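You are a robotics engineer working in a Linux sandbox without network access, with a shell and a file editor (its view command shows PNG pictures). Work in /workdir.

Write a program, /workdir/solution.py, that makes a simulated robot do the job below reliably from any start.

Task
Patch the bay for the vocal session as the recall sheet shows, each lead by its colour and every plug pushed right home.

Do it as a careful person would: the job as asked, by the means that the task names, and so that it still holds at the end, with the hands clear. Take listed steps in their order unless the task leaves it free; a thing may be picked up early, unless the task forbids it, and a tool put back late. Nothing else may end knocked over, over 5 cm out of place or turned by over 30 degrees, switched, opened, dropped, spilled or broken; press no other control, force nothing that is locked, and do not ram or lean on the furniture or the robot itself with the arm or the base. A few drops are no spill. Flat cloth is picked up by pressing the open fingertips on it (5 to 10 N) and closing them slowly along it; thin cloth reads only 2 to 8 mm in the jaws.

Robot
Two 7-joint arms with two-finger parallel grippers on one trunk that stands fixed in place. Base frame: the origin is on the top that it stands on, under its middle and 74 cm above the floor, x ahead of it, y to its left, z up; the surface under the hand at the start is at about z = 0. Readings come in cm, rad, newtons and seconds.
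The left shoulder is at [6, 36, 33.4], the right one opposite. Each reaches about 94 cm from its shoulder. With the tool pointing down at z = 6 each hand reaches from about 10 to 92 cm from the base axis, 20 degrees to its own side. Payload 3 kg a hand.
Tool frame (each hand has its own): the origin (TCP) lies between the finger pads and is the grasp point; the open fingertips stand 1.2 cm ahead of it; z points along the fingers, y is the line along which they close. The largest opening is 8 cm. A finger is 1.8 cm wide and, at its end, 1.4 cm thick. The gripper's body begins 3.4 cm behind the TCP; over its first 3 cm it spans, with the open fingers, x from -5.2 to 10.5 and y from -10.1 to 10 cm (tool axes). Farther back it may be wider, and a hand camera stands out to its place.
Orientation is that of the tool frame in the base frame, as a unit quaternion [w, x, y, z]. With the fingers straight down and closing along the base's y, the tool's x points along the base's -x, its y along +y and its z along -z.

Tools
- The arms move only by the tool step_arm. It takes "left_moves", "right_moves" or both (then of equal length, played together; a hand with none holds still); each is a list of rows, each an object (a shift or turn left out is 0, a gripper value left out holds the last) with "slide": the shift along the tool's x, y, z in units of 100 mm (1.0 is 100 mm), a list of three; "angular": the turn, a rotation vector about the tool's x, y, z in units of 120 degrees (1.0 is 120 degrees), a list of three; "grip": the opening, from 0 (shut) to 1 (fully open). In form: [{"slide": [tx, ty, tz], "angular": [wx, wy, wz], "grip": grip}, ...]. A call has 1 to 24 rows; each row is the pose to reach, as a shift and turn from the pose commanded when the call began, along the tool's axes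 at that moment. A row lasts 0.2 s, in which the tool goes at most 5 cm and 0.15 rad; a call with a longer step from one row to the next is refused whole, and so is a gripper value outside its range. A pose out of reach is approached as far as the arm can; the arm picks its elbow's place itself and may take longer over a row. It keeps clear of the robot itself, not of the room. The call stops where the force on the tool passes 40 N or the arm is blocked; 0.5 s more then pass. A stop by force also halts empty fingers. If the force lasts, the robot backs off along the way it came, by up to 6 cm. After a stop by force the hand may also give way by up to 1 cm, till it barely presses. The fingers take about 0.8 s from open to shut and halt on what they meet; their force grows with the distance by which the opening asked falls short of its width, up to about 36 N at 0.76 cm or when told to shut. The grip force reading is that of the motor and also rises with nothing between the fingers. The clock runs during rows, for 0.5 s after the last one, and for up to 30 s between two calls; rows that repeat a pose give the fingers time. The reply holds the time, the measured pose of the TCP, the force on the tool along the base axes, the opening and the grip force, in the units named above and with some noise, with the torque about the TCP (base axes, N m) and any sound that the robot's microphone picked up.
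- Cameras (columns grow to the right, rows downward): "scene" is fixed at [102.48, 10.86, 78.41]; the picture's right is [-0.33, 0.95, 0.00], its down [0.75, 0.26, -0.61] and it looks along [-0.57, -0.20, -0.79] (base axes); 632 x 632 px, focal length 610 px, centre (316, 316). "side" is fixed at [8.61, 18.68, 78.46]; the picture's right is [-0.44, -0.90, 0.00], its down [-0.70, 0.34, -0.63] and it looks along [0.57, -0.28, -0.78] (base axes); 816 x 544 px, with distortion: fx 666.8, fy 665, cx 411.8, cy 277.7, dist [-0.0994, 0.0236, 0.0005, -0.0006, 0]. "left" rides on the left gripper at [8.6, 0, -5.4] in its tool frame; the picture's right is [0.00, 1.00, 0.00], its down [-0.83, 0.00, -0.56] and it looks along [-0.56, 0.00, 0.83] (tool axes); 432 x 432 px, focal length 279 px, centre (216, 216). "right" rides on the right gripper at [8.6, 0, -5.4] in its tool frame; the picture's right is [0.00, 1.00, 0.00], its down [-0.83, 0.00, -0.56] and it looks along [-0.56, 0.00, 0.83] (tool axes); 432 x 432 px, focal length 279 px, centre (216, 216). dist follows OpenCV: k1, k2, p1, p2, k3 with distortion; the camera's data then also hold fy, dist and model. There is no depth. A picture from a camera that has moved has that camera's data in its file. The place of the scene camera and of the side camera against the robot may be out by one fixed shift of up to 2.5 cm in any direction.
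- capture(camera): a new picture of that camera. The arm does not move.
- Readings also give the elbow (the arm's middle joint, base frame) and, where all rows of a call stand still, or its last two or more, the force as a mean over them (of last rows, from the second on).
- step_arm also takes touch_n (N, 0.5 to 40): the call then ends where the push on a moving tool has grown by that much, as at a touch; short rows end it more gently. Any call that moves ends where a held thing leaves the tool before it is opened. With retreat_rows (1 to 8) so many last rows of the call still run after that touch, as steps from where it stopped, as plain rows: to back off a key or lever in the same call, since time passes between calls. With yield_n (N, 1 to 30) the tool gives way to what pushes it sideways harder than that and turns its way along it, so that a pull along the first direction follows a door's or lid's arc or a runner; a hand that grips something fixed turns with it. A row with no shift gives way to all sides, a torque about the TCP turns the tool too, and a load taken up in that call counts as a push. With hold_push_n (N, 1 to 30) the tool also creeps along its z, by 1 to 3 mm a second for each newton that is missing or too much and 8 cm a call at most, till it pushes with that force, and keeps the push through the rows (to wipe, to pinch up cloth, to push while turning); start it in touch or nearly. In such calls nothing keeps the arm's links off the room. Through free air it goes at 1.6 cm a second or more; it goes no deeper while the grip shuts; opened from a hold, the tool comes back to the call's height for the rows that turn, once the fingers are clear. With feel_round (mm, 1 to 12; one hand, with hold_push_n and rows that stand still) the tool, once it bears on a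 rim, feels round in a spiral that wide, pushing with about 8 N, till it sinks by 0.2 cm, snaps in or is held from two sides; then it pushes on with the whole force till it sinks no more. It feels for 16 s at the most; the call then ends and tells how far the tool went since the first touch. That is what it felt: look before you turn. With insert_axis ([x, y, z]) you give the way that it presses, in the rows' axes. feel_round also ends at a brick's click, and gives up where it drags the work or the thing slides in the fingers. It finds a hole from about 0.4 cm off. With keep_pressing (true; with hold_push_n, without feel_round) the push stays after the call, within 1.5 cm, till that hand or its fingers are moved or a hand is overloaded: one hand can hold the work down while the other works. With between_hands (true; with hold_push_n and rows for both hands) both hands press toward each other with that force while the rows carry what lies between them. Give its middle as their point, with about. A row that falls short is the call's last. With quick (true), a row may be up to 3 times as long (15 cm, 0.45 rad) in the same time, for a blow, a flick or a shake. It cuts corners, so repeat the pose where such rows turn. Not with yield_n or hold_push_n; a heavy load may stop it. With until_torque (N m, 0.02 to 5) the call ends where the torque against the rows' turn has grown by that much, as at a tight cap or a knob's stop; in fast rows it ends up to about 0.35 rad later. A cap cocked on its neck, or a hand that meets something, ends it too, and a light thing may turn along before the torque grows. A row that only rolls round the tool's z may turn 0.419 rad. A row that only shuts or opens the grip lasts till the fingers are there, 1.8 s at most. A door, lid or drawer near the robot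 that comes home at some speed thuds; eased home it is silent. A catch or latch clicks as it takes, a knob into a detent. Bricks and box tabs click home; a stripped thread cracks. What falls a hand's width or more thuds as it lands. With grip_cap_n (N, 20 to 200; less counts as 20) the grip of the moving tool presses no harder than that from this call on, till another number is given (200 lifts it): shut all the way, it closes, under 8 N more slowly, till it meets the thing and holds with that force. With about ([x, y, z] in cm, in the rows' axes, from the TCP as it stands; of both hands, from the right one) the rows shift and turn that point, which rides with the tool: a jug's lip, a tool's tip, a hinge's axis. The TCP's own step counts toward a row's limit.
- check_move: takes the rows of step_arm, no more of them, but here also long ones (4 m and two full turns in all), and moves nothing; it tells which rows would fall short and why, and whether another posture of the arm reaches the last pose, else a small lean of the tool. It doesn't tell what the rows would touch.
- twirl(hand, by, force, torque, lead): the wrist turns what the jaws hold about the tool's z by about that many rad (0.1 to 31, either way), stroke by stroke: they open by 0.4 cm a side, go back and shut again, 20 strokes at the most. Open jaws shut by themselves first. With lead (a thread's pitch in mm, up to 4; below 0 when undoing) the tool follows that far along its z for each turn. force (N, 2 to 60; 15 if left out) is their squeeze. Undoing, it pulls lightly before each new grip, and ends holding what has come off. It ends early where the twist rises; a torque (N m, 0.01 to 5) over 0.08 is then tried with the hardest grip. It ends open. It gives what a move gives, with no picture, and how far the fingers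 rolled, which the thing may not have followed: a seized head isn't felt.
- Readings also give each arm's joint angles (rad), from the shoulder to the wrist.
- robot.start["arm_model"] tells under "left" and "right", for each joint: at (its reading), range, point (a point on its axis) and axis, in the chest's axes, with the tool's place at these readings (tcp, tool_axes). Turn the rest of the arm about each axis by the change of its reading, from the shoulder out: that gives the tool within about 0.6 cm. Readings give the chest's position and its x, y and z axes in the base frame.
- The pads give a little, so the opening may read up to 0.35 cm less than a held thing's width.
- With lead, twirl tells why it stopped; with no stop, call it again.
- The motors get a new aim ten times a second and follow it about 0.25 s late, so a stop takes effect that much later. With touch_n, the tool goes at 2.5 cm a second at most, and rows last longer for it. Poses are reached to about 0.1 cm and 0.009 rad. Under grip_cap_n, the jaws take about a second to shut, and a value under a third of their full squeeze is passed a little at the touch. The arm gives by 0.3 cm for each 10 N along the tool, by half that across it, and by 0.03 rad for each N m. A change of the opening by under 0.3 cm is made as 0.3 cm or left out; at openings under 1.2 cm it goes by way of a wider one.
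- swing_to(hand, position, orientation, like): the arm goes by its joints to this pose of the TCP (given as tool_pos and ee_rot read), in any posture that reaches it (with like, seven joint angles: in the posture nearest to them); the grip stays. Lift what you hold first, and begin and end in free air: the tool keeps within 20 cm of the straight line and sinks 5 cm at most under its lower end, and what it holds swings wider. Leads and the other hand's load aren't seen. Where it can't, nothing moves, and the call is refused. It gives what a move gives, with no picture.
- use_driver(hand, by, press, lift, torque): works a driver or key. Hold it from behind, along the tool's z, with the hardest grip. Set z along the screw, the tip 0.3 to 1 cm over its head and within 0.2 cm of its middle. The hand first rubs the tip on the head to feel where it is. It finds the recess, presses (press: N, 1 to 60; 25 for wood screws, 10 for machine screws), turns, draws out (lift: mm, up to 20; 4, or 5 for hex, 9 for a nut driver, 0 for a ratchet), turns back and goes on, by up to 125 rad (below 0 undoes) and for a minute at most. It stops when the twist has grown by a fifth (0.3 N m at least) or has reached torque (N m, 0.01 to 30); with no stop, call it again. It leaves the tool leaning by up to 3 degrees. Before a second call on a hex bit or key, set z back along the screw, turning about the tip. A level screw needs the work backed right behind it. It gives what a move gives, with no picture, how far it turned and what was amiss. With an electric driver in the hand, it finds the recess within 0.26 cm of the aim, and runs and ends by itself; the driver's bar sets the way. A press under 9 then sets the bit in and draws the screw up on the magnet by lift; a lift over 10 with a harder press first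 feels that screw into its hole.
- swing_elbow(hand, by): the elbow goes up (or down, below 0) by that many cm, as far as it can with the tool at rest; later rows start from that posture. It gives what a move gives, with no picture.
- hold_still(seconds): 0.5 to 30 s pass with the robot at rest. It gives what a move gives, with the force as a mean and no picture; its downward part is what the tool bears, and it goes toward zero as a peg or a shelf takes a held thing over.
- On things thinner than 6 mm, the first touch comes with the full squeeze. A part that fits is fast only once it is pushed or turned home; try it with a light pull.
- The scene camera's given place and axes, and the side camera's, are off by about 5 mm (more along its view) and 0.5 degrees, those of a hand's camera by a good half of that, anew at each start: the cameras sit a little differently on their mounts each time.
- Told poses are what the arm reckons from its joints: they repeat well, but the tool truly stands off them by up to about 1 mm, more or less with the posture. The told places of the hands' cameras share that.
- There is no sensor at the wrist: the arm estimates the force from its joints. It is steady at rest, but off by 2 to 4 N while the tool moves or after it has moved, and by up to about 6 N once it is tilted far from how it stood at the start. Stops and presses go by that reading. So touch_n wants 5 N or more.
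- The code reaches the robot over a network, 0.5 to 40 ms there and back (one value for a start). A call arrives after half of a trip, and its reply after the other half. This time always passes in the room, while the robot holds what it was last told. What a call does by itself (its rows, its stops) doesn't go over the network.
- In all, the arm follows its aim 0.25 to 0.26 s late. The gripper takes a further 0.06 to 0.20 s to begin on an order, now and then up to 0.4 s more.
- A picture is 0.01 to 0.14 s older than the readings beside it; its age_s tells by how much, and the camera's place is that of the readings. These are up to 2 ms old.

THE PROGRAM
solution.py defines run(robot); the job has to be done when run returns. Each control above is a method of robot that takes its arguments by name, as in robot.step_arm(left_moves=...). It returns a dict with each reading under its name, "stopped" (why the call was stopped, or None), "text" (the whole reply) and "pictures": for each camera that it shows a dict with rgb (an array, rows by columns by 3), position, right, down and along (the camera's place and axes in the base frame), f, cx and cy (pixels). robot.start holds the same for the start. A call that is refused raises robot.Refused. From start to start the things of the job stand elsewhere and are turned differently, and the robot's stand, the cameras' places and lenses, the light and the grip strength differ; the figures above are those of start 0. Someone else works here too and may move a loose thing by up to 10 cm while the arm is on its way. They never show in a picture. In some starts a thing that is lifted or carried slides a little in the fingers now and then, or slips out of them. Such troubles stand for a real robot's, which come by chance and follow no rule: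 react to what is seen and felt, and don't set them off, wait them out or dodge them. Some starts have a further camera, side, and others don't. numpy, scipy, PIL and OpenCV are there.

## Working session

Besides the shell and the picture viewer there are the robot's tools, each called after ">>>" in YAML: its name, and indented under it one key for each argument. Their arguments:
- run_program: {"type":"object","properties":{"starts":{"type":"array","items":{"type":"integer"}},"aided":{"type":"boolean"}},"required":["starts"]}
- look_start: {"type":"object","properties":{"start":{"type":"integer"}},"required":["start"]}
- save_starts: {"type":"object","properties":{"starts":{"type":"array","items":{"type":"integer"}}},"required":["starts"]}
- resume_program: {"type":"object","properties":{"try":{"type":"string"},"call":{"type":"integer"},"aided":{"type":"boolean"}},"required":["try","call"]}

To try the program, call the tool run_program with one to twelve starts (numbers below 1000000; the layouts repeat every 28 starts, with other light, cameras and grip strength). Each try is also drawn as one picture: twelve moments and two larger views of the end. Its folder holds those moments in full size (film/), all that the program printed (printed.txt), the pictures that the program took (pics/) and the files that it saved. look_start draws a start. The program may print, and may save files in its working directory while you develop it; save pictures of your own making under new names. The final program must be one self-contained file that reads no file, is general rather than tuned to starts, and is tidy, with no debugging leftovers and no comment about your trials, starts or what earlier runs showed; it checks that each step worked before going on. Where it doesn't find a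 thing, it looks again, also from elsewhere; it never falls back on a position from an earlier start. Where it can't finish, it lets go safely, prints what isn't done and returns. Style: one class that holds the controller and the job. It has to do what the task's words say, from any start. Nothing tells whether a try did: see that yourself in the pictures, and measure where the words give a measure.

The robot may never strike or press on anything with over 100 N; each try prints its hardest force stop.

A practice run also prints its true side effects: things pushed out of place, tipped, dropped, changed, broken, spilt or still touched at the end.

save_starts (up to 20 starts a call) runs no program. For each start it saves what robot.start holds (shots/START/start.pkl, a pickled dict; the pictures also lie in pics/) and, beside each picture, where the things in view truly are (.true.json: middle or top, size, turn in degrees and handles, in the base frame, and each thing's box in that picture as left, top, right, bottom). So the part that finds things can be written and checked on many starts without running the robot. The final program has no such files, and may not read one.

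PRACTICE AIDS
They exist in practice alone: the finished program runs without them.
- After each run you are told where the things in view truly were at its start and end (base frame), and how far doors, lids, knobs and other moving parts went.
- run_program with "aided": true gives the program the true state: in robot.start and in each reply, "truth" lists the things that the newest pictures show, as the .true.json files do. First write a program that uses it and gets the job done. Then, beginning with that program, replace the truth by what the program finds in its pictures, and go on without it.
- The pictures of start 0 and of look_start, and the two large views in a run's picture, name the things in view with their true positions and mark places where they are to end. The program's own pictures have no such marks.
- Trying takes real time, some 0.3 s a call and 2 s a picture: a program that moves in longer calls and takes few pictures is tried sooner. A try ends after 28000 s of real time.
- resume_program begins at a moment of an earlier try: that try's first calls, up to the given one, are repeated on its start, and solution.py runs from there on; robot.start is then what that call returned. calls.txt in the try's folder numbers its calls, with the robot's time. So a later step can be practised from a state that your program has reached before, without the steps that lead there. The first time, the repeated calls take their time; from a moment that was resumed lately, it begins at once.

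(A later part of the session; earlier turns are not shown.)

>>> run_program:
  starts: [1,2,3,4,5,7,10,11,13,18,21,25]
  aided: true

```text
start 1: the program ran to its end; ended at 63 s after 55 calls; force stops 0; side effects: none; picture: runs/014_start1/film.png
truly, at the start (base frame, cm): green jack lead middle [58.4, 1.1, 0.4]; green jack plug middle [60.5, -8.7, 0.7], turned -179.0 degrees; green jack plug middle [56.5, -8.7, 0.7], turned -179.0 degrees; red jack lead middle [34.9, -9.0, 0.4]; red jack plug middle [33.7, -19.0, 0.7], turned 162.0 degrees; red jack plug middle [29.9, -17.7, 0.7], turned 162.0 degrees; yellow jack lead middle [72.6, -14.0, 0.4]; yellow jack plug middle [78.8, -21.8, 0.7], turned -153.0 degrees; yellow jack plug middle [75.2, -23.6, 0.7], turned -153.0 degrees; purple jack lead middle [31.2, 10.9, 0.3]; purple jack plug middle [33.8, 1.3, 0.7], turned -176.0 degrees; purple jack plug middle [29.9, 1.0, 0.7], turned -176.0 degrees; orange jack lead middle [50.2, 1.2, 0.4]; orange jack plug middle [52.3, -8.6, 0.7], turned -180.0 degrees; orange jack plug middle [48.3, -8.6, 0.7], turned -180.0 degrees; white jack lead middle [67.2, 0.6, 0.4]
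truly, at the end (base frame, cm): green jack lead middle [58.4, 1.1, 0.4]; green jack plug middle [60.5, -8.7, 0.7], turned -179.0 degrees; green jack plug middle [56.5, -8.7, 0.7], turned -179.0 degrees; red jack lead middle [34.9, -9.0, 0.4]; red jack plug middle [33.7, -19.0, 0.7], turned 162.0 degrees; red jack plug middle [29.9, -17.7, 0.7], turned 162.0 degrees; yellow jack lead middle [72.6, -14.0, 0.4]; yellow jack plug middle [78.8, -21.8, 0.7], turned -153.0 degrees; yellow jack plug middle [75.2, -23.6, 0.7], turned -153.0 degrees; purple jack lead middle [31.2, 10.9, 0.3]; purple jack plug middle [33.8, 1.3, 0.7], turned -176.0 degrees; purple jack plug middle [29.9, 1.0, 0.7], turned -176.0 degrees; orange jack lead middle [50.2, 1.2, 0.4]; orange jack plug middle [52.3, -8.6, 0.7], turned -180.0 degrees; orange jack plug middle [48.3, -8.6, 0.7], turned -180.0 degrees; white jack lead middle [67.2, 0.6, 0.4]

start 2: the program ran to its end; ended at 65 s after 55 calls; force stops 0; side effects: none; picture: runs/014_start2/film.png
truly, at the start (base frame, cm): green jack lead middle [55.7, 2.5, 0.4]; green jack plug middle [58.3, -7.1, 0.7], turned -176.0 degrees; green jack plug middle [54.3, -7.4, 0.7], turned -176.0 degrees; red jack lead middle [31.9, -8.9, 0.4]; red jack plug middle [31.0, -18.9, 0.7], turned 163.0 degrees; red jack plug middle [27.2, -17.7, 0.7], turned 163.0 degrees; yellow jack lead middle [79.9, -4.7, 0.4]; yellow jack plug middle [78.7, -14.6, 0.7], turned 161.0 degrees; yellow jack plug middle [74.9, -13.3, 0.7], turned 162.0 degrees; purple jack lead middle [32.3, 2.5, 0.4]; purple jack plug middle [32.7, -7.5, 0.7], turned 171.0 degrees; purple jack plug middle [28.8, -6.9, 0.7], turned 171.0 degrees; orange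 jack lead middle [48.0, 1.9, 0.4]; orange jack plug middle [49.8, -7.9, 0.7], turned 179.0 degrees; orange jack plug middle [45.8, -7.9, 0.7], turned 179.0 degrees; white jack lead middle [65.7, 1.1, 0.4]
truly, at the end (base frame, cm): green jack lead middle [55.7, 2.5, 0.4]; green jack plug middle [58.3, -7.1, 0.7], turned -176.0 degrees; green jack plug middle [54.3, -7.4, 0.7], turned -176.0 degrees; red jack lead middle [31.9, -8.9, 0.4]; red jack plug middle [31.0, -18.9, 0.7], turned 163.0 degrees; red jack plug middle [27.2, -17.7, 0.7], turned 163.0 degrees; yellow jack lead middle [79.9, -4.7, 0.4]; yellow jack plug middle [78.7, -14.6, 0.7], turned 161.0 degrees; yellow jack plug middle [74.9, -13.3, 0.7], turned 162.0 degrees; purple jack lead middle [32.3, 2.5, 0.4]; purple jack plug middle [32.7, -7.5, 0.7], turned 171.0 degrees; purple jack plug middle [28.8, -6.9, 0.7], turned 171.0 degrees; orange jack lead middle [48.0, 1.9, 0.4]; orange jack plug middle [49.8, -7.9, 0.7], turned 179.0 degrees; orange jack plug middle [45.8, -7.9, 0.7], turned 179.0 degrees; white jack lead middle [65.7, 1.1, 0.4]

start 3: the program ran to its end; ended at 69 s after 58 calls; force stops 0; side effects: none; picture: runs/014_start3/film.png
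truly, at the start (base frame, cm): green jack lead middle [56.3, -5.8, 0.4]; green jack plug middle [58.1, -15.6, 0.7], turned 179.0 degrees; green jack plug middle [54.1, -15.5, 0.7], turned 179.0 degrees; red jack lead middle [33.5, -15.5, 0.4]; red jack plug middle [32.7, -25.4, 0.7], turned 164.0 degrees; red jack plug middle [28.9, -24.4, 0.7], turned 164.0 degrees; yellow jack lead middle [78.5, -8.1, 0.4]; yellow jack plug middle [75.8, -17.7, 0.7], turned 153.0 degrees; yellow jack plug middle [72.2, -15.9, 0.7], turned 153.0 degrees; purple jack lead middle [32.9, 1.2, 0.4]; purple jack plug middle [31.7, -8.8, 0.7], turned 162.0 degrees; purple jack plug middle [27.9, -7.5, 0.7], turned 162.0 degrees; orange jack lead middle [44.6, -4.3, 0.4]; orange jack plug middle [48.1, -13.7, 0.7], turned -171.0 degrees; orange jack plug middle [44.2, -14.3, 0.7], turned -171.0 degrees; white jack lead middle [65.9, -0.7, 0.4]
truly, at the end (base frame, cm): green jack lead middle [56.3, -5.8, 0.4]; green jack plug middle [58.1, -15.6, 0.7], turned 179.0 degrees; green jack plug middle [54.1, -15.5, 0.7], turned 179.0 degrees; red jack lead middle [33.5, -15.5, 0.4]; red jack plug middle [32.7, -25.4, 0.7], turned 164.0 degrees; red jack plug middle [28.9, -24.4, 0.7], turned 164.0 degrees; yellow jack lead middle [78.5, -8.1, 0.4]; yellow jack plug middle [75.8, -17.7, 0.7], turned 153.0 degrees; yellow jack plug middle [72.2, -15.9, 0.7], turned 153.0 degrees; purple jack lead middle [32.9, 1.2, 0.4]; purple jack plug middle [31.7, -8.8, 0.7], turned 162.0 degrees; purple jack plug middle [27.9, -7.5, 0.7], turned 162.0 degrees; orange jack lead middle [44.6, -4.3, 0.4]; orange jack plug middle [48.1, -13.7, 0.7], turned -171.0 degrees; orange jack plug middle [44.2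, -14.3, 0.7], turned -171.0 degrees; white jack lead middle [65.9, -0.7, 0.4]

start 4: the program ran to its end; ended at 65 s after 55 calls; force stops 0; side effects: none; picture: runs/014_start4/film.png
truly, at the start (base frame, cm): green jack lead middle [61.8, -5.1, 0.4]; green jack plug middle [61.0, -15.1, 0.7], turned 164.0 degrees; green jack plug middle [57.2, -14.0, 0.7], turned 164.0 degrees; red jack lead middle [45.5, 1.1, 1.0]; red jack plug middle [38.2, -5.1, 0.7], turned -44.0 degrees; red jack plug middle [36.5, -1.9, 0.8], turned -77.0 degrees; yellow jack lead middle [69.6, -2.5, 0.4]; yellow jack plug middle [76.5, -9.7, 0.7], turned -147.0 degrees; yellow jack plug middle [73.1, -11.8, 0.7], turned -147.0 degrees; purple jack lead middle [25.8, -8.2, 0.4]; purple jack plug middle [29.9, -17.3, 0.7], turned -167.0 degrees; purple jack plug middle [26.0, -18.2, 0.7], turned -167.0 degrees; orange jack lead middle [47.1, -0.2, 0.4]; orange jack plug middle [53.9, -7.6, 0.7], turned -150.0 degrees; orange jack plug middle [50.1, -9.8, 0.7], turned -151.0 degrees; white jack lead middle [78.9, -15.9, 0.4]
truly, at the end (base frame, cm): green jack lead middle [61.8, -5.1, 0.4]; green jack plug middle [61.0, -15.1, 0.7], turned 164.0 degrees; green jack plug middle [57.2, -14.0, 0.7], turned 164.0 degrees; red jack lead middle [45.5, 1.1, 1.0]; red jack plug middle [38.2, -5.1, 0.7], turned -44.0 degrees; red jack plug middle [36.5, -1.9, 0.8], turned -77.0 degrees; yellow jack lead middle [69.6, -2.5, 0.4]; yellow jack plug middle [76.5, -9.7, 0.7], turned -147.0 degrees; yellow jack plug middle [73.1, -11.8, 0.7], turned -147.0 degrees; purple jack lead middle [25.8, -8.2, 0.4]; purple jack plug middle [29.9, -17.3, 0.7], turned -167.0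 degrees; purple jack plug middle [26.0, -18.2, 0.7], turned -167.0 degrees; orange jack lead middle [47.1, -0.2, 0.4]; orange jack plug middle [53.9, -7.6, 0.7], turned -150.0 degrees; orange jack plug middle [50.1, -9.8, 0.7], turned -151.0 degrees; white jack lead middle [78.9, -15.9, 0.4]

start 5: the program ran to its end; ended at 64 s after 55 calls; force stops 0; side effects: none; picture: runs/014_start5/film.png
truly, at the start (base frame, cm): green jack lead middle [57.4, 4.9, 0.4]; green jack plug middle [58.4, -4.7, 0.7], turned 173.0 degrees; green jack plug middle [54.5, -4.8, 0.7], turned 174.0 degrees; red jack lead middle [39.2, 0.1, 0.4]; red jack plug middle [40.6, -9.8, 0.7], turned 177.0 degrees; red jack plug middle [36.6, -9.6, 0.7], turned 177.0 degrees; yellow jack lead middle [74.2, -1.9, 0.4]; yellow jack plug middle [80.8, -9.5, 0.7], turned -151.0 degrees; yellow jack plug middle [77.3, -11.4, 0.7], turned -151.0 degrees; purple jack lead middle [29.6, -0.2, 0.4]; purple jack plug middle [31.3, -10.0, 0.7], turned 179.0 degrees; purple jack plug middle [27.3, -9.9, 0.7], turned 179.0 degrees; orange jack lead middle [48.7, 4.4, 0.4]; orange jack plug middle [49.7, -5.5, 0.7], turned 175.0 degrees; orange jack plug middle [45.8, -5.1, 0.7], turned 175.0 degrees; white jack lead middle [64.8, 4.0, 0.4]
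truly, at the end (base frame, cm): green jack lead middle [57.4, 4.9, 0.4]; green jack plug middle [58.4, -4.7, 0.7], turned 173.0 degrees; green jack plug middle [54.5, -4.8, 0.7], turned 174.0 degrees; red jack lead middle [39.2, 0.1, 0.4]; red jack plug middle [40.6, -9.8, 0.7], turned 177.0 degrees; red jack plug middle [36.6, -9.6, 0.7], turned 177.0 degrees; yellow jack lead middle [74.2, -1.9, 0.4]; yellow jack plug middle [80.8, -9.5, 0.7], turned -151.0 degrees; yellow jack plug middle [77.3, -11.4, 0.7], turned -151.0 degrees; purple jack lead middle [29.6, -0.2, 0.4]; purple jack plug middle [31.3, -10.0, 0.7], turned 179.0 degrees; purple jack plug middle [27.3, -9.9, 0.7], turned 179.0 degrees; orange jack lead middle [48.7, 4.4, 0.4]; orange jack plug middle [49.7, -5.5, 0.7], turned 175.0 degrees; orange jack plug middle [45.8, -5.1, 0.7], turned 175.0 degrees; white jack lead middle [64.8, 4.0, 0.4]

start 7: the program ran to its end; ended at 65 s after 55 calls; force stops 0; side effects: none; picture: runs/014_start7/film.png
truly, at the start (base frame, cm): green jack lead middle [57.0, 2.6, 0.4]; green jack plug middle [58.9, -7.2, 0.7], turned 180.0 degrees; green jack plug middle [54.9, -7.2, 0.7], turned 180.0 degrees; red jack lead middle [39.8, 0.4, 0.4]; red jack plug middle [39.9, -9.5, 0.7], turned 169.0 degrees; red jack plug middle [36.0, -8.8, 0.7], turned 169.0 degrees; yellow jack lead middle [71.3, -8.3, 0.4]; yellow jack plug middle [77.3, -16.3, 0.7], turned -155.0 degrees; yellow jack plug middle [73.7, -18.0, 0.7], turned -155.0 degrees; purple jack lead middle [32.5, 5.6, 0.4]; purple jack plug middle [30.8, -4.3, 0.7], turned 159.0 degrees; purple jack plug middle [27.1, -2.8, 0.7], turned 159.0 degrees; orange jack lead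 middle [47.1, 5.7, 0.4]; orange jack plug middle [50.4, -3.8, 0.7], turned -172.0 degrees; orange jack plug middle [46.4, -4.3, 0.7], turned -172.0 degrees; white jack lead middle [66.5, -0.6, 0.7]
truly, at the end (base frame, cm): green jack lead middle [57.0, 2.6, 0.4]; green jack plug middle [58.9, -7.2, 0.7], turned 180.0 degrees; green jack plug middle [54.9, -7.2, 0.7], turned 180.0 degrees; red jack lead middle [39.8, 0.4, 0.4]; red jack plug middle [39.9, -9.5, 0.7], turned 169.0 degrees; red jack plug middle [36.0, -8.8, 0.7], turned 169.0 degrees; yellow jack lead middle [71.3, -8.3, 0.4]; yellow jack plug middle [77.3, -16.3, 0.7], turned -155.0 degrees; yellow jack plug middle [73.7, -18.0, 0.7], turned -155.0 degrees; purple jack lead middle [32.5, 5.6, 0.4]; purple jack plug middle [30.8, -4.3, 0.7], turned 159.0 degrees; purple jack plug middle [27.1, -2.8, 0.7], turned 159.0 degrees; orange jack lead middle [47.1, 5.7, 0.4]; orange jack plug middle [50.4, -3.8, 0.7], turned -172.0 degrees; orange jack plug middle [46.4, -4.3, 0.7], turned -172.0 degrees; white jack lead middle [66.5, -0.6, 0.7]

start 10: the program ran to its end; ended at 66 s after 55 calls; force stops 0; side effects: none; picture: runs/014_start10/film.png
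truly, at the start (base frame, cm): green jack lead middle [59.3, 5.2, 0.4]; green jack plug middle [60.1, -4.7, 0.7], turned 173.0 degrees; green jack plug middle [56.2, -4.3, 0.7], turned 173.0 degrees; red jack lead middle [36.9, 6.2, 0.4]; red jack plug middle [41.6, -2.7, 0.7], turned -164.0 degrees; red jack plug middle [37.7, -3.8, 0.7], turned -164.0 degrees; yellow jack lead middle [72.9, 3.0, 0.4]; yellow jack plug middle [79.6, -4.4, 0.7], turned -149.0 degrees; yellow jack plug middle [76.2, -6.4, 0.7], turned -149.0 degrees; purple jack lead middle [26.0, -2.6, 0.4]; purple jack plug middle [30.0, -11.8, 0.7], turned -168.0 degrees; purple jack plug middle [26.1, -12.6, 0.7], turned -168.0 degrees; orange jack lead middle [51.2, 1.7, 0.4]; orange jack plug middle [52.4, -8.2, 0.7], turned 176.0 degrees; orange jack plug middle [48.4, -7.9, 0.7], turned 176.0 degrees; white jack lead middle [72.3, -7.6, 0.4]
truly, at the end (base frame, cm): green jack lead middle [59.3, 5.2, 0.4]; green jack plug middle [60.1, -4.7, 0.7], turned 173.0 degrees; green jack plug middle [56.2, -4.3, 0.7], turned 173.0 degrees; red jack lead middle [36.9, 6.2, 0.4]; red jack plug middle [41.6, -2.7, 0.7], turned -164.0 degrees; red jack plug middle [37.7, -3.8, 0.7], turned -164.0 degrees; yellow jack lead middle [72.9, 3.0, 0.4]; yellow jack plug middle [79.6, -4.4, 0.7], turned -149.0 degrees; yellow jack plug middle [76.2, -6.4, 0.7], turned -149.0 degrees; purple jack lead middle [26.0, -2.6, 0.4]; purple jack plug middle [30.0, -11.8, 0.7], turned -168.0 degrees; purple jack plug middle [26.1, -12.6, 0.7], turned -168.0 degrees; orange jack lead middle [51.2, 1.7, 0.4]; orange jack plug middle [52.4, -8.2, 0.7], turned 176.0 degrees; orange jack plug middle [48.4, -7.9,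 0.7], turned 176.0 degrees; white jack lead middle [72.3, -7.6, 0.4]

start 11: the program ran to its end; ended at 66 s after 58 calls; force stops 0; side effects: none; picture: runs/014_start11/film.png
truly, at the start (base frame, cm): green jack lead middle [52.7, 5.5, 0.4]; green jack plug middle [57.6, -3.1, 0.7], turned -162.0 degrees; green jack plug middle [53.8, -4.4, 0.7], turned -162.0 degrees; red jack lead middle [37.6, 3.1, 0.4]; red jack plug middle [39.9, -6.6, 0.7], turned -178.0 degrees; red jack plug middle [35.9, -6.7, 0.7], turned -178.0 degrees; yellow jack lead middle [70.1, -10.8, 0.4]; yellow jack plug middle [76.1, -18.8, 0.7], turned -155.0 degrees; yellow jack plug middle [72.5, -20.6, 0.7], turned -154.0 degrees; purple jack lead middle [29.2, -12.7, 0.4]; purple jack plug middle [33.9, -21.5, 0.7], turned -163.0 degrees; purple jack plug middle [30.1, -22.6, 0.7], turned -163.0 degrees; orange jack lead middle [44.8, 3.7, 0.4]; orange jack plug middle [48.7, -5.5, 0.7], turned -169.0 degrees; orange jack plug middle [44.8, -6.3, 0.7], turned -168.0 degrees; white jack lead middle [62.2, 5.1, 0.3]
truly, at the end (base frame, cm): green jack lead middle [52.7, 5.5, 0.4]; green jack plug middle [57.6, -3.1, 0.7], turned -162.0 degrees; green jack plug middle [53.8, -4.4, 0.7], turned -162.0 degrees; red jack lead middle [37.6, 3.1, 0.4]; red jack plug middle [39.9, -6.6, 0.7], turned -178.0 degrees; red jack plug middle [35.9, -6.7, 0.7], turned -178.0 degrees; yellow jack lead middle [70.1, -10.8, 0.4]; yellow jack plug middle [76.1, -18.8, 0.7], turned -155.0 degrees; yellow jack plug middle [72.5, -20.6, 0.7], turned -154.0 degrees; purple jack lead middle [29.2, -12.7, 0.4]; purple jack plug middle [33.9, -21.5, 0.7], turned -163.0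 degrees; purple jack plug middle [30.1, -22.6, 0.7], turned -163.0 degrees; orange jack lead middle [44.8, 3.7, 0.4]; orange jack plug middle [48.7, -5.5, 0.7], turned -169.0 degrees; orange jack plug middle [44.8, -6.3, 0.7], turned -168.0 degrees; white jack lead middle [62.2, 5.1, 0.3]

start 13: the program ran to its end; ended at 65 s after 55 calls; force stops 0; side effects: none; picture: runs/014_start13/film.png
truly, at the start (base frame, cm): green jack lead middle [63.4, 2.3, 0.6]; green jack plug middle [59.5, -6.5, 0.7], turned 146.0 degrees; green jack plug middle [58.0, -5.8, 0.7], turned 156.0 degrees; red jack lead middle [36.1, 3.8, 0.4]; red jack plug middle [39.8, -5.3, 0.7], turned -169.0 degrees; red jack plug middle [36.9, -6.0, 0.7], turned -164.0 degrees; yellow jack lead middle [83.0, 1.7, 0.4]; yellow jack plug middle [78.9, -7.4, 0.7], turned 144.0 degrees; yellow jack plug middle [75.6, -5.0, 0.7], turned 144.0 degrees; purple jack lead middle [32.5, -6.3, 0.4]; purple jack plug middle [34.2, -16.2, 0.7], turned 179.0 degrees; purple jack plug middle [30.2, -16.0, 0.7], turned 178.0 degrees; orange jack lead middle [44.7, 0.1, 0.4]; orange jack plug middle [48.2, -9.3, 0.7], turned -171.0 degrees; orange jack plug middle [44.3, -9.9, 0.7], turned -171.0 degrees; white jack lead middle [67.6, 0.4, 0.5]
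truly, at the end (base frame, cm): green jack lead middle [63.4, 2.3, 0.6]; green jack plug middle [59.5, -6.5, 0.7], turned 146.0 degrees; green jack plug middle [58.0, -5.8, 0.7], turned 156.0 degrees; red jack lead middle [36.1, 3.8, 0.4]; red jack plug middle [39.8, -5.3, 0.7], turned -169.0 degrees; red jack plug middle [36.9, -6.0, 0.7], turned -164.0 degrees; yellow jack lead middle [83.0, 1.7, 0.4]; yellow jack plug middle [78.9, -7.4, 0.7], turned 144.0 degrees; yellow jack plug middle [75.6, -5.0, 0.7], turned 144.0 degrees; purple jack lead middle [32.5, -6.3, 0.4]; purple jack plug middle [34.2, -16.2, 0.7], turned 179.0 degrees; purple jack plug middle [30.2, -16.0, 0.7], turned 178.0 degrees; orange jack lead middle [44.7, 0.1, 0.4]; orange jack plug middle [48.2, -9.3, 0.7], turned -171.0 degrees; orange jack plug middle [44.3, -9.9, 0.7], turned -171.0 degrees; white jack lead middle [67.6, 0.4, 0.5]

start 18: the program ran to its end; ended at 63 s after 55 calls; force stops 0; side effects: none; picture: runs/014_start18/film.png
truly, at the start (base frame, cm): green jack lead middle [60.1, 2.7, 0.4]; green jack plug middle [57.9, -7.0, 0.7], turned 156.0 degrees; green jack plug middle [54.3, -5.4, 0.7], turned 156.0 degrees; red jack lead middle [37.8, -0.5, 0.4]; red jack plug middle [41.1, -9.9, 0.7], turned -173.0 degrees; red jack plug middle [37.1, -10.4, 0.7], turned -173.0 degrees; yellow jack lead middle [79.8, -8.3, 0.4]; yellow jack plug middle [81.8, -18.1, 0.7], turned -180.0 degrees; yellow jack plug middle [77.8, -18.1, 0.7], turned -180.0 degrees; purple jack lead middle [23.2, -4.2, 0.4]; purple jack plug middle [30.5, -11.0, 0.7], turned -144.0 degrees; purple jack plug middle [27.3, -13.3, 0.7], turned -144.0 degrees; orange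 jack lead middle [45.6, 1.2, 0.4]; orange jack plug middle [48.8, -8.3, 0.7], turned -173.0 degrees; orange jack plug middle [44.8, -8.8, 0.7], turned -173.0 degrees; white jack lead middle [66.4, 4.8, 0.4]
truly, at the end (base frame, cm): green jack lead middle [60.1, 2.7, 0.4]; green jack plug middle [57.9, -7.0, 0.7], turned 156.0 degrees; green jack plug middle [54.3, -5.4, 0.7], turned 156.0 degrees; red jack lead middle [37.8, -0.5, 0.4]; red jack plug middle [41.1, -9.9, 0.7], turned -173.0 degrees; red jack plug middle [37.1, -10.4, 0.7], turned -173.0 degrees; yellow jack lead middle [79.8, -8.3, 0.4]; yellow jack plug middle [81.8, -18.1, 0.7], turned -180.0 degrees; yellow jack plug middle [77.8, -18.1, 0.7], turned -180.0 degrees; purple jack lead middle [23.2, -4.2, 0.4]; purple jack plug middle [30.5, -11.0, 0.7], turned -144.0 degrees; purple jack plug middle [27.3, -13.3, 0.7], turned -144.0 degrees; orange jack lead middle [45.6, 1.2, 0.4]; orange jack plug middle [48.8, -8.3, 0.7], turned -173.0 degrees; orange jack plug middle [44.8, -8.8, 0.7], turned -173.0 degrees; white jack lead middle [66.4, 4.8, 0.4]

start 21: the program ran to its end; ended at 64 s after 55 calls; force stops 0; side effects: none; picture: runs/014_start21/film.png
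truly, at the start (base frame, cm): green jack lead middle [56.8, -4.1, 0.4]; green jack plug middle [58.5, -14.0, 0.7], turned 172.0 degrees; green jack plug middle [54.6, -13.5, 0.7], turned 172.0 degrees; red jack lead middle [33.5, -13.7, 0.4]; red jack plug middle [33.1, -22.4, 0.7], turned -176.0 degrees; red jack plug middle [29.1, -22.7, 0.7], turned -176.0 degrees; yellow jack lead middle [74.4, -13.8, 0.4]; yellow jack plug middle [80.0, -22.1, 0.7], turned -157.0 degrees; yellow jack plug middle [76.3, -23.7, 0.7], turned -157.0 degrees; purple jack lead middle [30.8, 0.1, 0.3]; purple jack plug middle [33.1, -9.6, 0.8], turned -178.0 degrees; purple jack plug middle [29.1, -9.8, 0.7], turned -178.0 degrees; orange jack lead middle [47.1, -0.4, 0.4]; orange jack plug middle [48.0, -10.4, 0.7], turned 174.0 degrees; orange jack plug middle [44.0, -9.9, 0.7], turned 174.0 degrees; white jack lead middle [54.4, 5.2, 0.4]
truly, at the end (base frame, cm): green jack lead middle [56.8, -4.1, 0.4]; green jack plug middle [58.5, -14.0, 0.7], turned 172.0 degrees; green jack plug middle [54.6, -13.5, 0.7], turned 172.0 degrees; red jack lead middle [33.5, -13.7, 0.4]; red jack plug middle [33.1, -22.4, 0.7], turned -176.0 degrees; red jack plug middle [29.1, -22.7, 0.7], turned -176.0 degrees; yellow jack lead middle [74.4, -13.8, 0.4]; yellow jack plug middle [80.0, -22.1, 0.7], turned -157.0 degrees; yellow jack plug middle [76.3, -23.7, 0.7], turned -157.0 degrees; purple jack lead middle [30.8, 0.1, 0.3]; purple jack plug middle [33.1, -9.6, 0.8], turned -178.0 degrees; purple jack plug middle [29.1, -9.8, 0.7], turned -178.0 degrees; orange jack lead middle [47.1, -0.4, 0.4]; orange jack plug middle [48.0, -10.4, 0.7], turned 174.0 degrees; orange jack plug middle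 [44.0, -9.9, 0.7], turned 174.0 degrees; white jack lead middle [54.4, 5.2, 0.4]

start 25: the program ran to its end; ended at 66 s after 55 calls; force stops 0; side effects: none; picture: runs/014_start25/film.png
truly, at the start (base frame, cm): green jack lead middle [56.4, 2.5, 0.4]; green jack plug middle [57.9, -7.3, 0.7], turned 177.0 degrees; green jack plug middle [53.9, -7.1, 0.7], turned 177.0 degrees; red jack lead middle [38.3, 5.3, 0.6]; red jack plug middle [41.2, -4.3, 0.7], turned -175.0 degrees; red jack plug middle [36.5, -4.5, 0.7], turned -180.0 degrees; yellow jack lead middle [76.9, 6.6, 0.4]; yellow jack plug middle [77.3, -3.4, 0.7], turned 171.0 degrees; yellow jack plug middle [73.3, -2.8, 0.7], turned 171.0 degrees; purple jack lead middle [32.1, -0.8, 0.4]; purple jack plug middle [29.6, -10.4, 0.7], turned 153.0 degrees; purple jack plug middle [26.0, -8.8, 0.7], turned 154.0 degrees; orange jack lead middle [47.9, 4.7, 0.4]; orange jack plug middle [49.1, -5.3, 0.7], turned 175.0 degrees; orange jack plug middle [45.1, -4.9, 0.7], turned 175.0 degrees; white jack lead middle [69.7, -5.8, 0.4]
truly, at the end (base frame, cm): green jack lead middle [56.4, 2.5, 0.4]; green jack plug middle [57.9, -7.3, 0.7], turned 177.0 degrees; green jack plug middle [53.9, -7.1, 0.7], turned 177.0 degrees; red jack lead middle [38.3, 5.3, 0.6]; red jack plug middle [41.2, -4.3, 0.7], turned -175.0 degrees; red jack plug middle [36.5, -4.5, 0.7], turned -180.0 degrees; yellow jack lead middle [76.9, 6.6, 0.4]; yellow jack plug middle [77.3, -3.4, 0.7], turned 171.0 degrees; yellow jack plug middle [73.3, -2.8, 0.7], turned 171.0 degrees; purple jack lead middle [32.1, -0.8, 0.4]; purple jack plug middle [29.6, -10.4, 0.7], turned 153.0 degrees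; purple jack plug middle [26.0, -8.8, 0.7], turned 154.0 degrees; orange jack lead middle [47.9, 4.7, 0.4]; orange jack plug middle [49.1, -5.3, 0.7], turned 175.0 degrees; orange jack plug middle [45.1, -4.9, 0.7], turned 175.0 degrees; white jack lead middle [69.7, -5.8, 0.4]
```

```bash
cd /workdir; for d in runs/014_*; do echo $d; grep -h '^calib\|^!\|Error\|REFUSED\|END\|sheet_pose' $d/log.txt | cut -c1-170; grep -h lines_on $d/log.txt | sed 's/.*-> //; s/}.*//' | md5sum | cut -c1-6; done
```

```text
runs/014_start1
calib left [16, 16, 16, 15] [-0.    0.03 -0.07] [-0.07 -0.01  0.16] bay [ 52.02 -21.     4.95] -0.07 grey [91.11 90.5  82.71]
< sheet_pose (v5) -> [[0.0, 0.87, 0.49], [55.27, -35.58, 0.1]] 0.3s 
calib right [16, 16, 16, 15] [ 0.2   0.31 -0.11] [ 0.12 -0.49 -0.08] bay [ 51.99 -21.08   5.2 ] -0.11 grey [75.03 71.96 63.7 ]
END {} 42s
b8d2e6
runs/014_start10
calib left [16, 16, 16, 15] [-0.13  0.1   0.1 ] [-0.09  0.13  0.07] bay [ 52.06 -20.88   4.97] 0.1 grey [98.71 97.55 90.12]
< sheet_pose (v5) -> [[0.07, 0.87, 0.49], [56.67, -32.52, 0.22]] 0.2s 
calib right [16, 16, 16, 15] [ 0.21  0.14 -0.12] [-0.09  0.05  0.08] bay [ 52.07 -20.91   5.21] -0.03 grey [98.72 94.23 84.14]
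END {} 37s
b8d2e6
runs/014_start11
calib left [16, 16, 16, 16] [-0.01 -0.23 -0.16] [ 0.03  0.09 -0.13] bay [ 52.   -21.02   5.03] 0.08 grey [102.29  95.91  86.94]
< sheet_pose (v6) -> [[0.09, 0.87, 0.49], [57.4, -35.46, 0.19]] 0.2s 
calib right [16, 16, 16, 15] [ 0.13 -0.08 -0.11] [ 0.17  0.13 -0.3 ] bay [ 52.18 -21.     5.18] 0.01 grey [96.16 94.36 87.41]
END {} 44s
b8d2e6
runs/014_start13
calib left [16, 16, 16, 15] [-0.11 -0.13  0.5 ] [-0.11 -0.13  0.13] bay [ 52.05 -21.09   5.02] 0.08 grey [94.29 90.72 84.76]
< sheet_pose (v5) -> [[-0.05, 0.87, 0.49], [45.08, -31.34, 0.22]] 0.2s 
calib right [16, 16, 16, 15] [ 0.06 -0.34  0.4 ] [ 0.12 -0.32  0.05] bay [ 51.98 -21.14   5.26] -0.01 grey [100.61  93.24  85.75]
END {} 37s
b8d2e6
runs/014_start18
calib left [16, 16, 16, 15] [-0.13 -0.25  0.15] [ 0.07 -0.02  0.01] bay [ 52.01 -21.04   5.  ] 0.24 grey [85.61 85.24 84.4 ]
< sheet_pose (v5) -> [[-0.06, 0.87, 0.49], [52.34, -32.46, 0.13]] 0.2s 
calib right [16, 16, 16, 15] [ 0.32  0.14 -0.42] [ 0.22 -0.05 -0.07] bay [ 51.93 -21.04   5.23] 0.03 grey [85.32 84.01 83.01]
END {} 40s
b8d2e6
runs/014_start2
calib left [15, 16, 16, 15] [ 0.03 -0.   -0.04] [-0.03  0.05  0.15] bay [ 51.99 -20.92   5.  ] -0.2 grey [94.42 92.66 84.61]
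< sheet_pose (v5) -> [[-0.09, 0.87, 0.49], [58.43, -34.56, 0.18]] 0.3s 
calib right [16, 16, 16, 15] [0.18 0.32 0.04] [-0.27 -0.01  0.18] bay [ 52.03 -20.92   5.21] -0.11 grey [99.04 98.89 90.23]
END {} 42s
b8d2e6
runs/014_start21
calib left [16, 16, 16, 15] [ 0.05 -0.04  0.06] [-0.1  -0.07  0.  ] bay [ 51.92 -25.98   5.  ] -0.16 grey [88.54 92.48 90.52]
< sheet_pose (v5) -> [[0.09, 0.87, 0.48], [56.2, -40.66, 0.15]] 0.3s 
calib right [16, 16, 16, 15] [ 0.24  0.19 -0.7 ] [-0.41 -0.05  0.07] bay [ 51.96 -25.89   5.24] 0.06 grey [85.65 89.28 86.17]
END {} 37s
b8d2e6
runs/014_start25
calib left [16, 16, 16, 15] [ 0.16  0.01 -0.17] [0.01 0.12 0.03] bay [ 51.99 -20.98   5.03] 0.0 grey [127.15 124.74 111.76]
< sheet_pose (v5) -> [[0.1, 0.87, 0.49], [61.29, -32.62, 0.23]] 0.2s 
calib right [16, 16, 16, 15] [-0.12  0.02  0.37] [ 0.27 -0.24 -0.44] bay [ 52.07 -20.94   5.24] -0.09 grey [125.2  129.18 119.37]
END {} 45s
b8d2e6
runs/014_start3
calib left [15, 16, 16, 15] [ 0.13 -0.27  0.54] [-0.23 -0.28 -0.16] bay [ 52.02 -25.99   5.05] -0.0 grey [94.66 91.   79.75]
< sheet_pose (v5) -> [[-0.14, 0.86, 0.49], [50.68, -36.13, 0.29]] 0.2s 
< sheet_pose (v6) -> [[-0.14, 0.86, 0.49], [55.1, -35.46, 0.18]] 0.2s 
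calib right [16, 16, 16, 15] [-0.14 -0.11  0.01] [-0.18 -0.01  0.08] bay [ 52.03 -25.96   5.18] -0.06 grey [88.08 85.04 74.87]
END {} 46s
fabbb2
runs/014_start4
calib left [16, 16, 16, 16] [-0.3  -0.04  0.26] [-0.04 -0.   -0.1 ] bay [ 51.95 -25.98   4.94] 0.13 grey [108.34 105.1   91.47]
< sheet_pose (v5) -> [[-0.04, 0.87, 0.49], [61.46, -41.21, 0.12]] 0.3s 
calib right [16, 16, 16, 15] [-0.15 -0.07 -0.32] [-0.03  0.14 -0.1 ] bay [ 52.   -25.88   5.22] 0.14 grey [97.46 95.6  82.58]
END {} 45s
b8d2e6
runs/014_start5
calib left [16, 16, 16, 16] [-0.    0.13  0.41] [ 0.31  0.   -0.15] bay [ 51.89 -21.07   4.97] -0.11 grey [92.55 91.02 82.7 ]
< sheet_pose (v5) -> [[0.02, 0.87, 0.49], [44.71, -32.97, 0.22]] 0.2s 
calib right [16, 16, 16, 15] [ 0.36 -0.01  0.02] [-0.13  0.13  0.02] bay [ 51.93 -21.02   5.2 ] -0.11 grey [103.52  98.1   90.21]
END {} 37s
b8d2e6
runs/014_start7
calib left [16, 16, 16, 16] [-0.21 -0.14  0.15] [ 0.21 -0.06 -0.11] bay [ 52.   -20.94   4.97] 0.02 grey [119.69 117.32 103.96]
< sheet_pose (v5) -> [[-0.08, 0.87, 0.49], [57.48, -30.38, 0.2]] 0.3s 
calib right [16, 16, 16, 15] [-0.02 -0.06  0.45] [ 0.14 -0.09 -0.29] bay [ 52.05 -20.92   5.14] -0.02 grey [115.4  111.37  97.72]
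END {} 46s
b8d2e6
```

```bash
cd /workdir/dev; ls; cat build.sh; cat src/00_head.py
```

```text
b2.py
base.py
build.sh
dbg.py
e1.py
e2.py
e3.py
e4.py
e5.py
e6.py
e7.py
e8.py
e9.py
kin.py
mk.sh
mont.py
off.py
sol.py
src
t1.py
t2.py
t3.py
t4.py
u.py
v.py
cd /workdir/dev; cat src/*.py > sol.py
if [ "$1" = final ]; then cp sol.py ../solution.py; else cat sol.py dbg.py $@ > ../solution.py; fi
python3 -m py_compile ../solution.py
"""Patches a jack bay as its recall sheet shows.

Lengths are in cm. A pose is a 4x4 matrix. A plug is a 2x3 array: its shoulder (where
the metal shaft meets the barrel) and its axis (from the tip toward the cable).
A socket is (row, column); a heading is in degrees from the bay's front.
"""
import itertools
from types import SimpleNamespace

import cv2
import numpy as np
from numpy.linalg import inv, norm
from scipy.optimize import least_squares
from scipy.spatial.transform import Rotation

HANDS = ("left", "right")
X, Y, Z = np.eye(3)

# The leads: hue (degrees) and its tolerance for each colour, and the plug's profile.
HUES = {"red": (0, 12), "orange": (24, 11), "yellow": (49, 13), "green": (135, 35),
        "purple": (272, 28), "white": None}
SHAFT, BARREL, RELIEF = 3.0, 2.8, 1.0
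SHAFT_R, BARREL_R = 0.315, 0.69

# The bay: its frame lies amid the sockets' mouths, with y toward the lettered row.
REAR, FRONT = 0, 1
SOCKETS = np.array([[[(3.5 - column) * 3.1, (row - 0.5) * 4.2, 0] for column in range(8)]
                    for row in (REAR, FRONT)])
BAY_HEIGHT = 5.0
BAY_BOX = np.array([[-13.4, -5.5, -10], [13.4, 5.5, 0]])
CABLE_BOX = np.array([[-16, -8, -10], [17, 8, 17]])  # where the patched cables arch

# The sheet: its frame lies mid lower edge, with x to the reader's right and y up the page.
DOTS = np.array([[[(column - 3.5) * 4.457, height, 0] for column in range(8)]
                 for height in (21.25, 15.2)])
SHEET_SLOPE = 60
SHEET_BOX = np.array([[-21, 0, -15], [21, 30.5, 0]])

# What the arms keep out of: the mast between them and all beyond the work area.
ROOM_BOXES = np.array([[[-10, -5, 0], [9, 6, 120]], [[-99, -99, 0], [150, -62, 150]],
                       [[100, -99, 0], [150, 15, 35]]])
PARK_PLACE = np.array([32, 44, 45])  # of the left hand; the right one parks opposite
PARK_BOX = np.array([[-25, 28, 36], [39, 60, 90]])

# The hand as boxes in the tool frame; the finger is the one on +y, shut.
FINGER_BOXES = np.array([[[-0.9, 0, -0.8], [0.9, 1.4, 1.2]], [[-1, 0.3, -1.7], [1, 2.0, -0.8]],
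                         [[-1, 0.8, -3.4], [1, 2.6, -1.7]]])
BODY_BOXES = np.array([[[-2.2, -10.1, -7], [2.2, 10.1, -3.4]], [[-3, -10.1, -11], [3, 10.1, -7]],
                       [[-5.2, -1.8, -8.3], [-2, 1.8, -4.7]], [[7.4, -1.6, -6.3], [10.2, 1.6, -4.9]],
                       [[7.4, -1.6, -8.8], [11.3, 1.6, -6.3]], [[2, -1, -10], [8, 1, -7.5]],
                       [[-4.6, -4.6, -22], [4.6, 4.6, -11]]])


def unit(v):
    return v / (norm(v, axis=-1, keepdims=True) + 1e-12)


def pose(position=(0, 0, 0), axes=np.eye(3)):
    result = np.eye(4)
    result[:3, :3], result[:3, 3] = axes, position
    return result


def turn(axis, degrees):
    return pose(axes=Rotation.from_rotvec(axis * np.radians(degrees)).as_matrix())


def frame(position, z, x):
    """The pose with this z axis, and its x axis as near to the given one as can be."""
    y = unit(np.cross(z, x))
    return pose(position, np.stack([np.cross(y, unit(z)), y, unit(z)], axis=1))


def transform(poses, points):
    """Points moved by one pose, or a list of points moved by each of many poses."""
    if poses.ndim == 2:
        return points @ poses[:3, :3].T + poses[:3, 3]
    return points @ poses[:, :3, :3].transpose(0, 2, 1) + poses[:, None, :3, 3]


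def moved(by, plug):
    return np.array([transform(by, plug[0]), by[:3, :3] @ plug[1]])


def middle(plug):
    """The middle of a plug's barrel."""
    return plug[0] + BARREL / 2 * plug[1]


def rotation_vector(poses):
    return Rotation.from_matrix(poses[..., :3, :3]).as_rotvec()


def lattice(*axes):
    return np.stack(np.meshgrid(*axes, indexing="ij"), axis=-1).reshape(-1, len(axes))


def ramp(value, low, high):
    return np.clip((value - low) / (high - low), 0, 1)


def box_gap(points, box):
    """Distance of points from a box; below zero inside it."""
    out = np.maximum(box[0] - points, points - box[1])
    return norm(np.maximum(out, 0), axis=-1) + np.minimum(out.max(axis=-1), 0)


def hand_boxes(opening):
    finger = FINGER_BOXES + opening / 2 * Y
    return np.concatenate([finger, np.sort(finger * [1, -1, 1], axis=1), BODY_BOXES])


def box_points(box, spacing):
    return lattice(*(np.linspace(low, high, 3 + int((high - low) / spacing)) for low, high in box.T))


def project(view, points):
    local = transform(inv(view.camera), points)
    return view.focal * local[..., :2] / np.maximum(local[..., 2:], 1e-3) + view.centre


def sample(image, pixels):
    """The image's values at these pixels; zero outside it."""
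    flat = np.clip(pixels.reshape(-1, 2), -9, 9999).astype(np.float32)
    padded = np.pad(flat, ((0, -len(flat) % 1024), (0, 0))).reshape(-1, 1024, 2)
    values = cv2.remap(image.astype(np.float32, copy=False), padded, None, cv2.INTER_LINEAR)
    return values.reshape(-1, *image.shape[2:])[:len(flat)].reshape(pixels.shape[:-1] + image.shape[2:])


def blur(image, sigma):
    return cv2.GaussianBlur(image.astype(np.float32), (0, 0), sigma)


def disc(radius):
    return cv2.getStructuringElement(cv2.MORPH_ELLIPSE, (2 * int(radius) + 1,) * 2)


def pixels_per_cm(view, point):
    return view.focal[0] / max(transform(inv(view.camera), point)[2], 8)


def colour_map(view, colour, scale):
    """How much each pixel looks like a lead of this colour (0 to 1), at scale pixels per cm."""
    hue, saturation, value = cv2.split(cv2.cvtColor(blur(view.rgb, 0.7), cv2.COLOR_RGB2HSV))
    if HUES[colour]:
        centre, tolerance = HUES[colour]
        off = abs((hue - centre + 180) % 360 - 180) / tolerance
        return ramp(off, 1.15, 0.75) * ramp(saturation, 0.22, 0.48) * ramp(value, 0.05, 0.12)
    light = np.log(blur(view.raw.min(axis=2), 0.7) + 10)
    above = cv2.morphologyEx(light, cv2.MORPH_TOPHAT, disc(1.3 * scale))
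    peak = np.maximum(cv2.dilate(above, disc(0.7 * scale)), 0.16)
    burnt_out = ramp(view.raw.min(axis=2), 215, 240)
    return ramp(above / peak, 0.2, 0.7) * np.maximum(ramp(saturation, 0.32, 0.22), burnt_out)


def outline_table():
    """Samples of a plug's outline: along, sideways, end (0 on a side), is metal."""
    rows = [(-SHAFT + SHAFT_R, 0, -1, 1)] * 4
    for side in (-1, 1):
        rows += [(t, side * SHAFT_R, 0, 1) for t in np.linspace(-2.4, -0.4, 6)]
        rows += [(t, side * BARREL_R, 0, 0) for t in np.linspace(0.25, BARREL - 0.25, 8)]
        rows += [(BARREL + t, side * (0.45 - 0.13 * t), 0, 0) for t in (0.45, 0.65, 0.85)]
        rows += [(0, side * a, -1, 0) for a in (0.1, 0.25, 0.4, 0.52)]
        rows += [(BARREL, side * a, 1, 0) for a in (0.52, 0.58)]
    return np.array(rows).T


ALONG, SIDEWAYS, END, METAL = outline_table()


def outline(plugs, eye):
    """Points on each plug's outline as seen from the eye, and their outward normals."""
    shoulder, axis = plugs[:, None, 0], plugs[:, None, 1]
    spine = shoulder + ALONG[:, None] * axis
    sight = unit(spine - eye)
    slant = (sight * axis).sum(axis=-1, keepdims=True)
    across = unit(np.cross(axis, shoulder - eye))
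    normals = np.where(END[:, None] == 0, np.sign(SIDEWAYS)[:, None] * across,
                       END[:, None] * unit(axis - slant * sight))
    rim = -END * (1 - METAL) * np.sqrt(np.maximum(BARREL_R ** 2 - SIDEWAYS ** 2, 0))
    points = (spine + SIDEWAYS[:, None] * across + np.sign(slant) * rim[:, None] * np.cross(across, axis)
              + (SHAFT_R * METAL * abs(END))[:, None] * normals)
    return points, normals


def grip(slant, reach):
    """The tool's pose in the frame of a plug (z to its tip) that the pads hold at this slant."""
    angle = np.radians(slant)
    offset = 1.2 * np.sin(angle) + 0.9 * np.cos(angle) - BARREL_R
    return pose([offset, 0, -reach]) @ turn(Y, -slant)


class PatchJob:
    """The controller of both arms and the job; a step that fails raises RuntimeError."""

    def __init__(self, robot):
        self.robot = robot
        self.readings = dict(robot.start)
        self.random = np.random.default_rng(0)
        self.arms = {hand: self.arm_model(hand) for hand in HANDS}
        self.aim = {hand: self.tool(hand) for hand in HANDS}
        self.grey = {name: np.full(3, 128.0) for name in robot.start["pictures"]}
        self.correction = {name: np.eye(4) for name in robot.start["pictures"]}
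        self.mount = {hand: pose([8.6, 0, -5.4]) @ turn(Y, -34.2) @ turn(Z, 90) for hand in HANDS}
        self.parked = set()
        self.bay = None
        self.bay_for = {}  # the bay's pose as each arm reckons it
        self.sheet = None
        self.patch = {}  # colour: (rear socket, front socket)
        self.proud = {}  # socket: how far its plug stands out of it
        self.loose = {colour: [] for colour in HUES}  # plugs last seen out of the sockets
```

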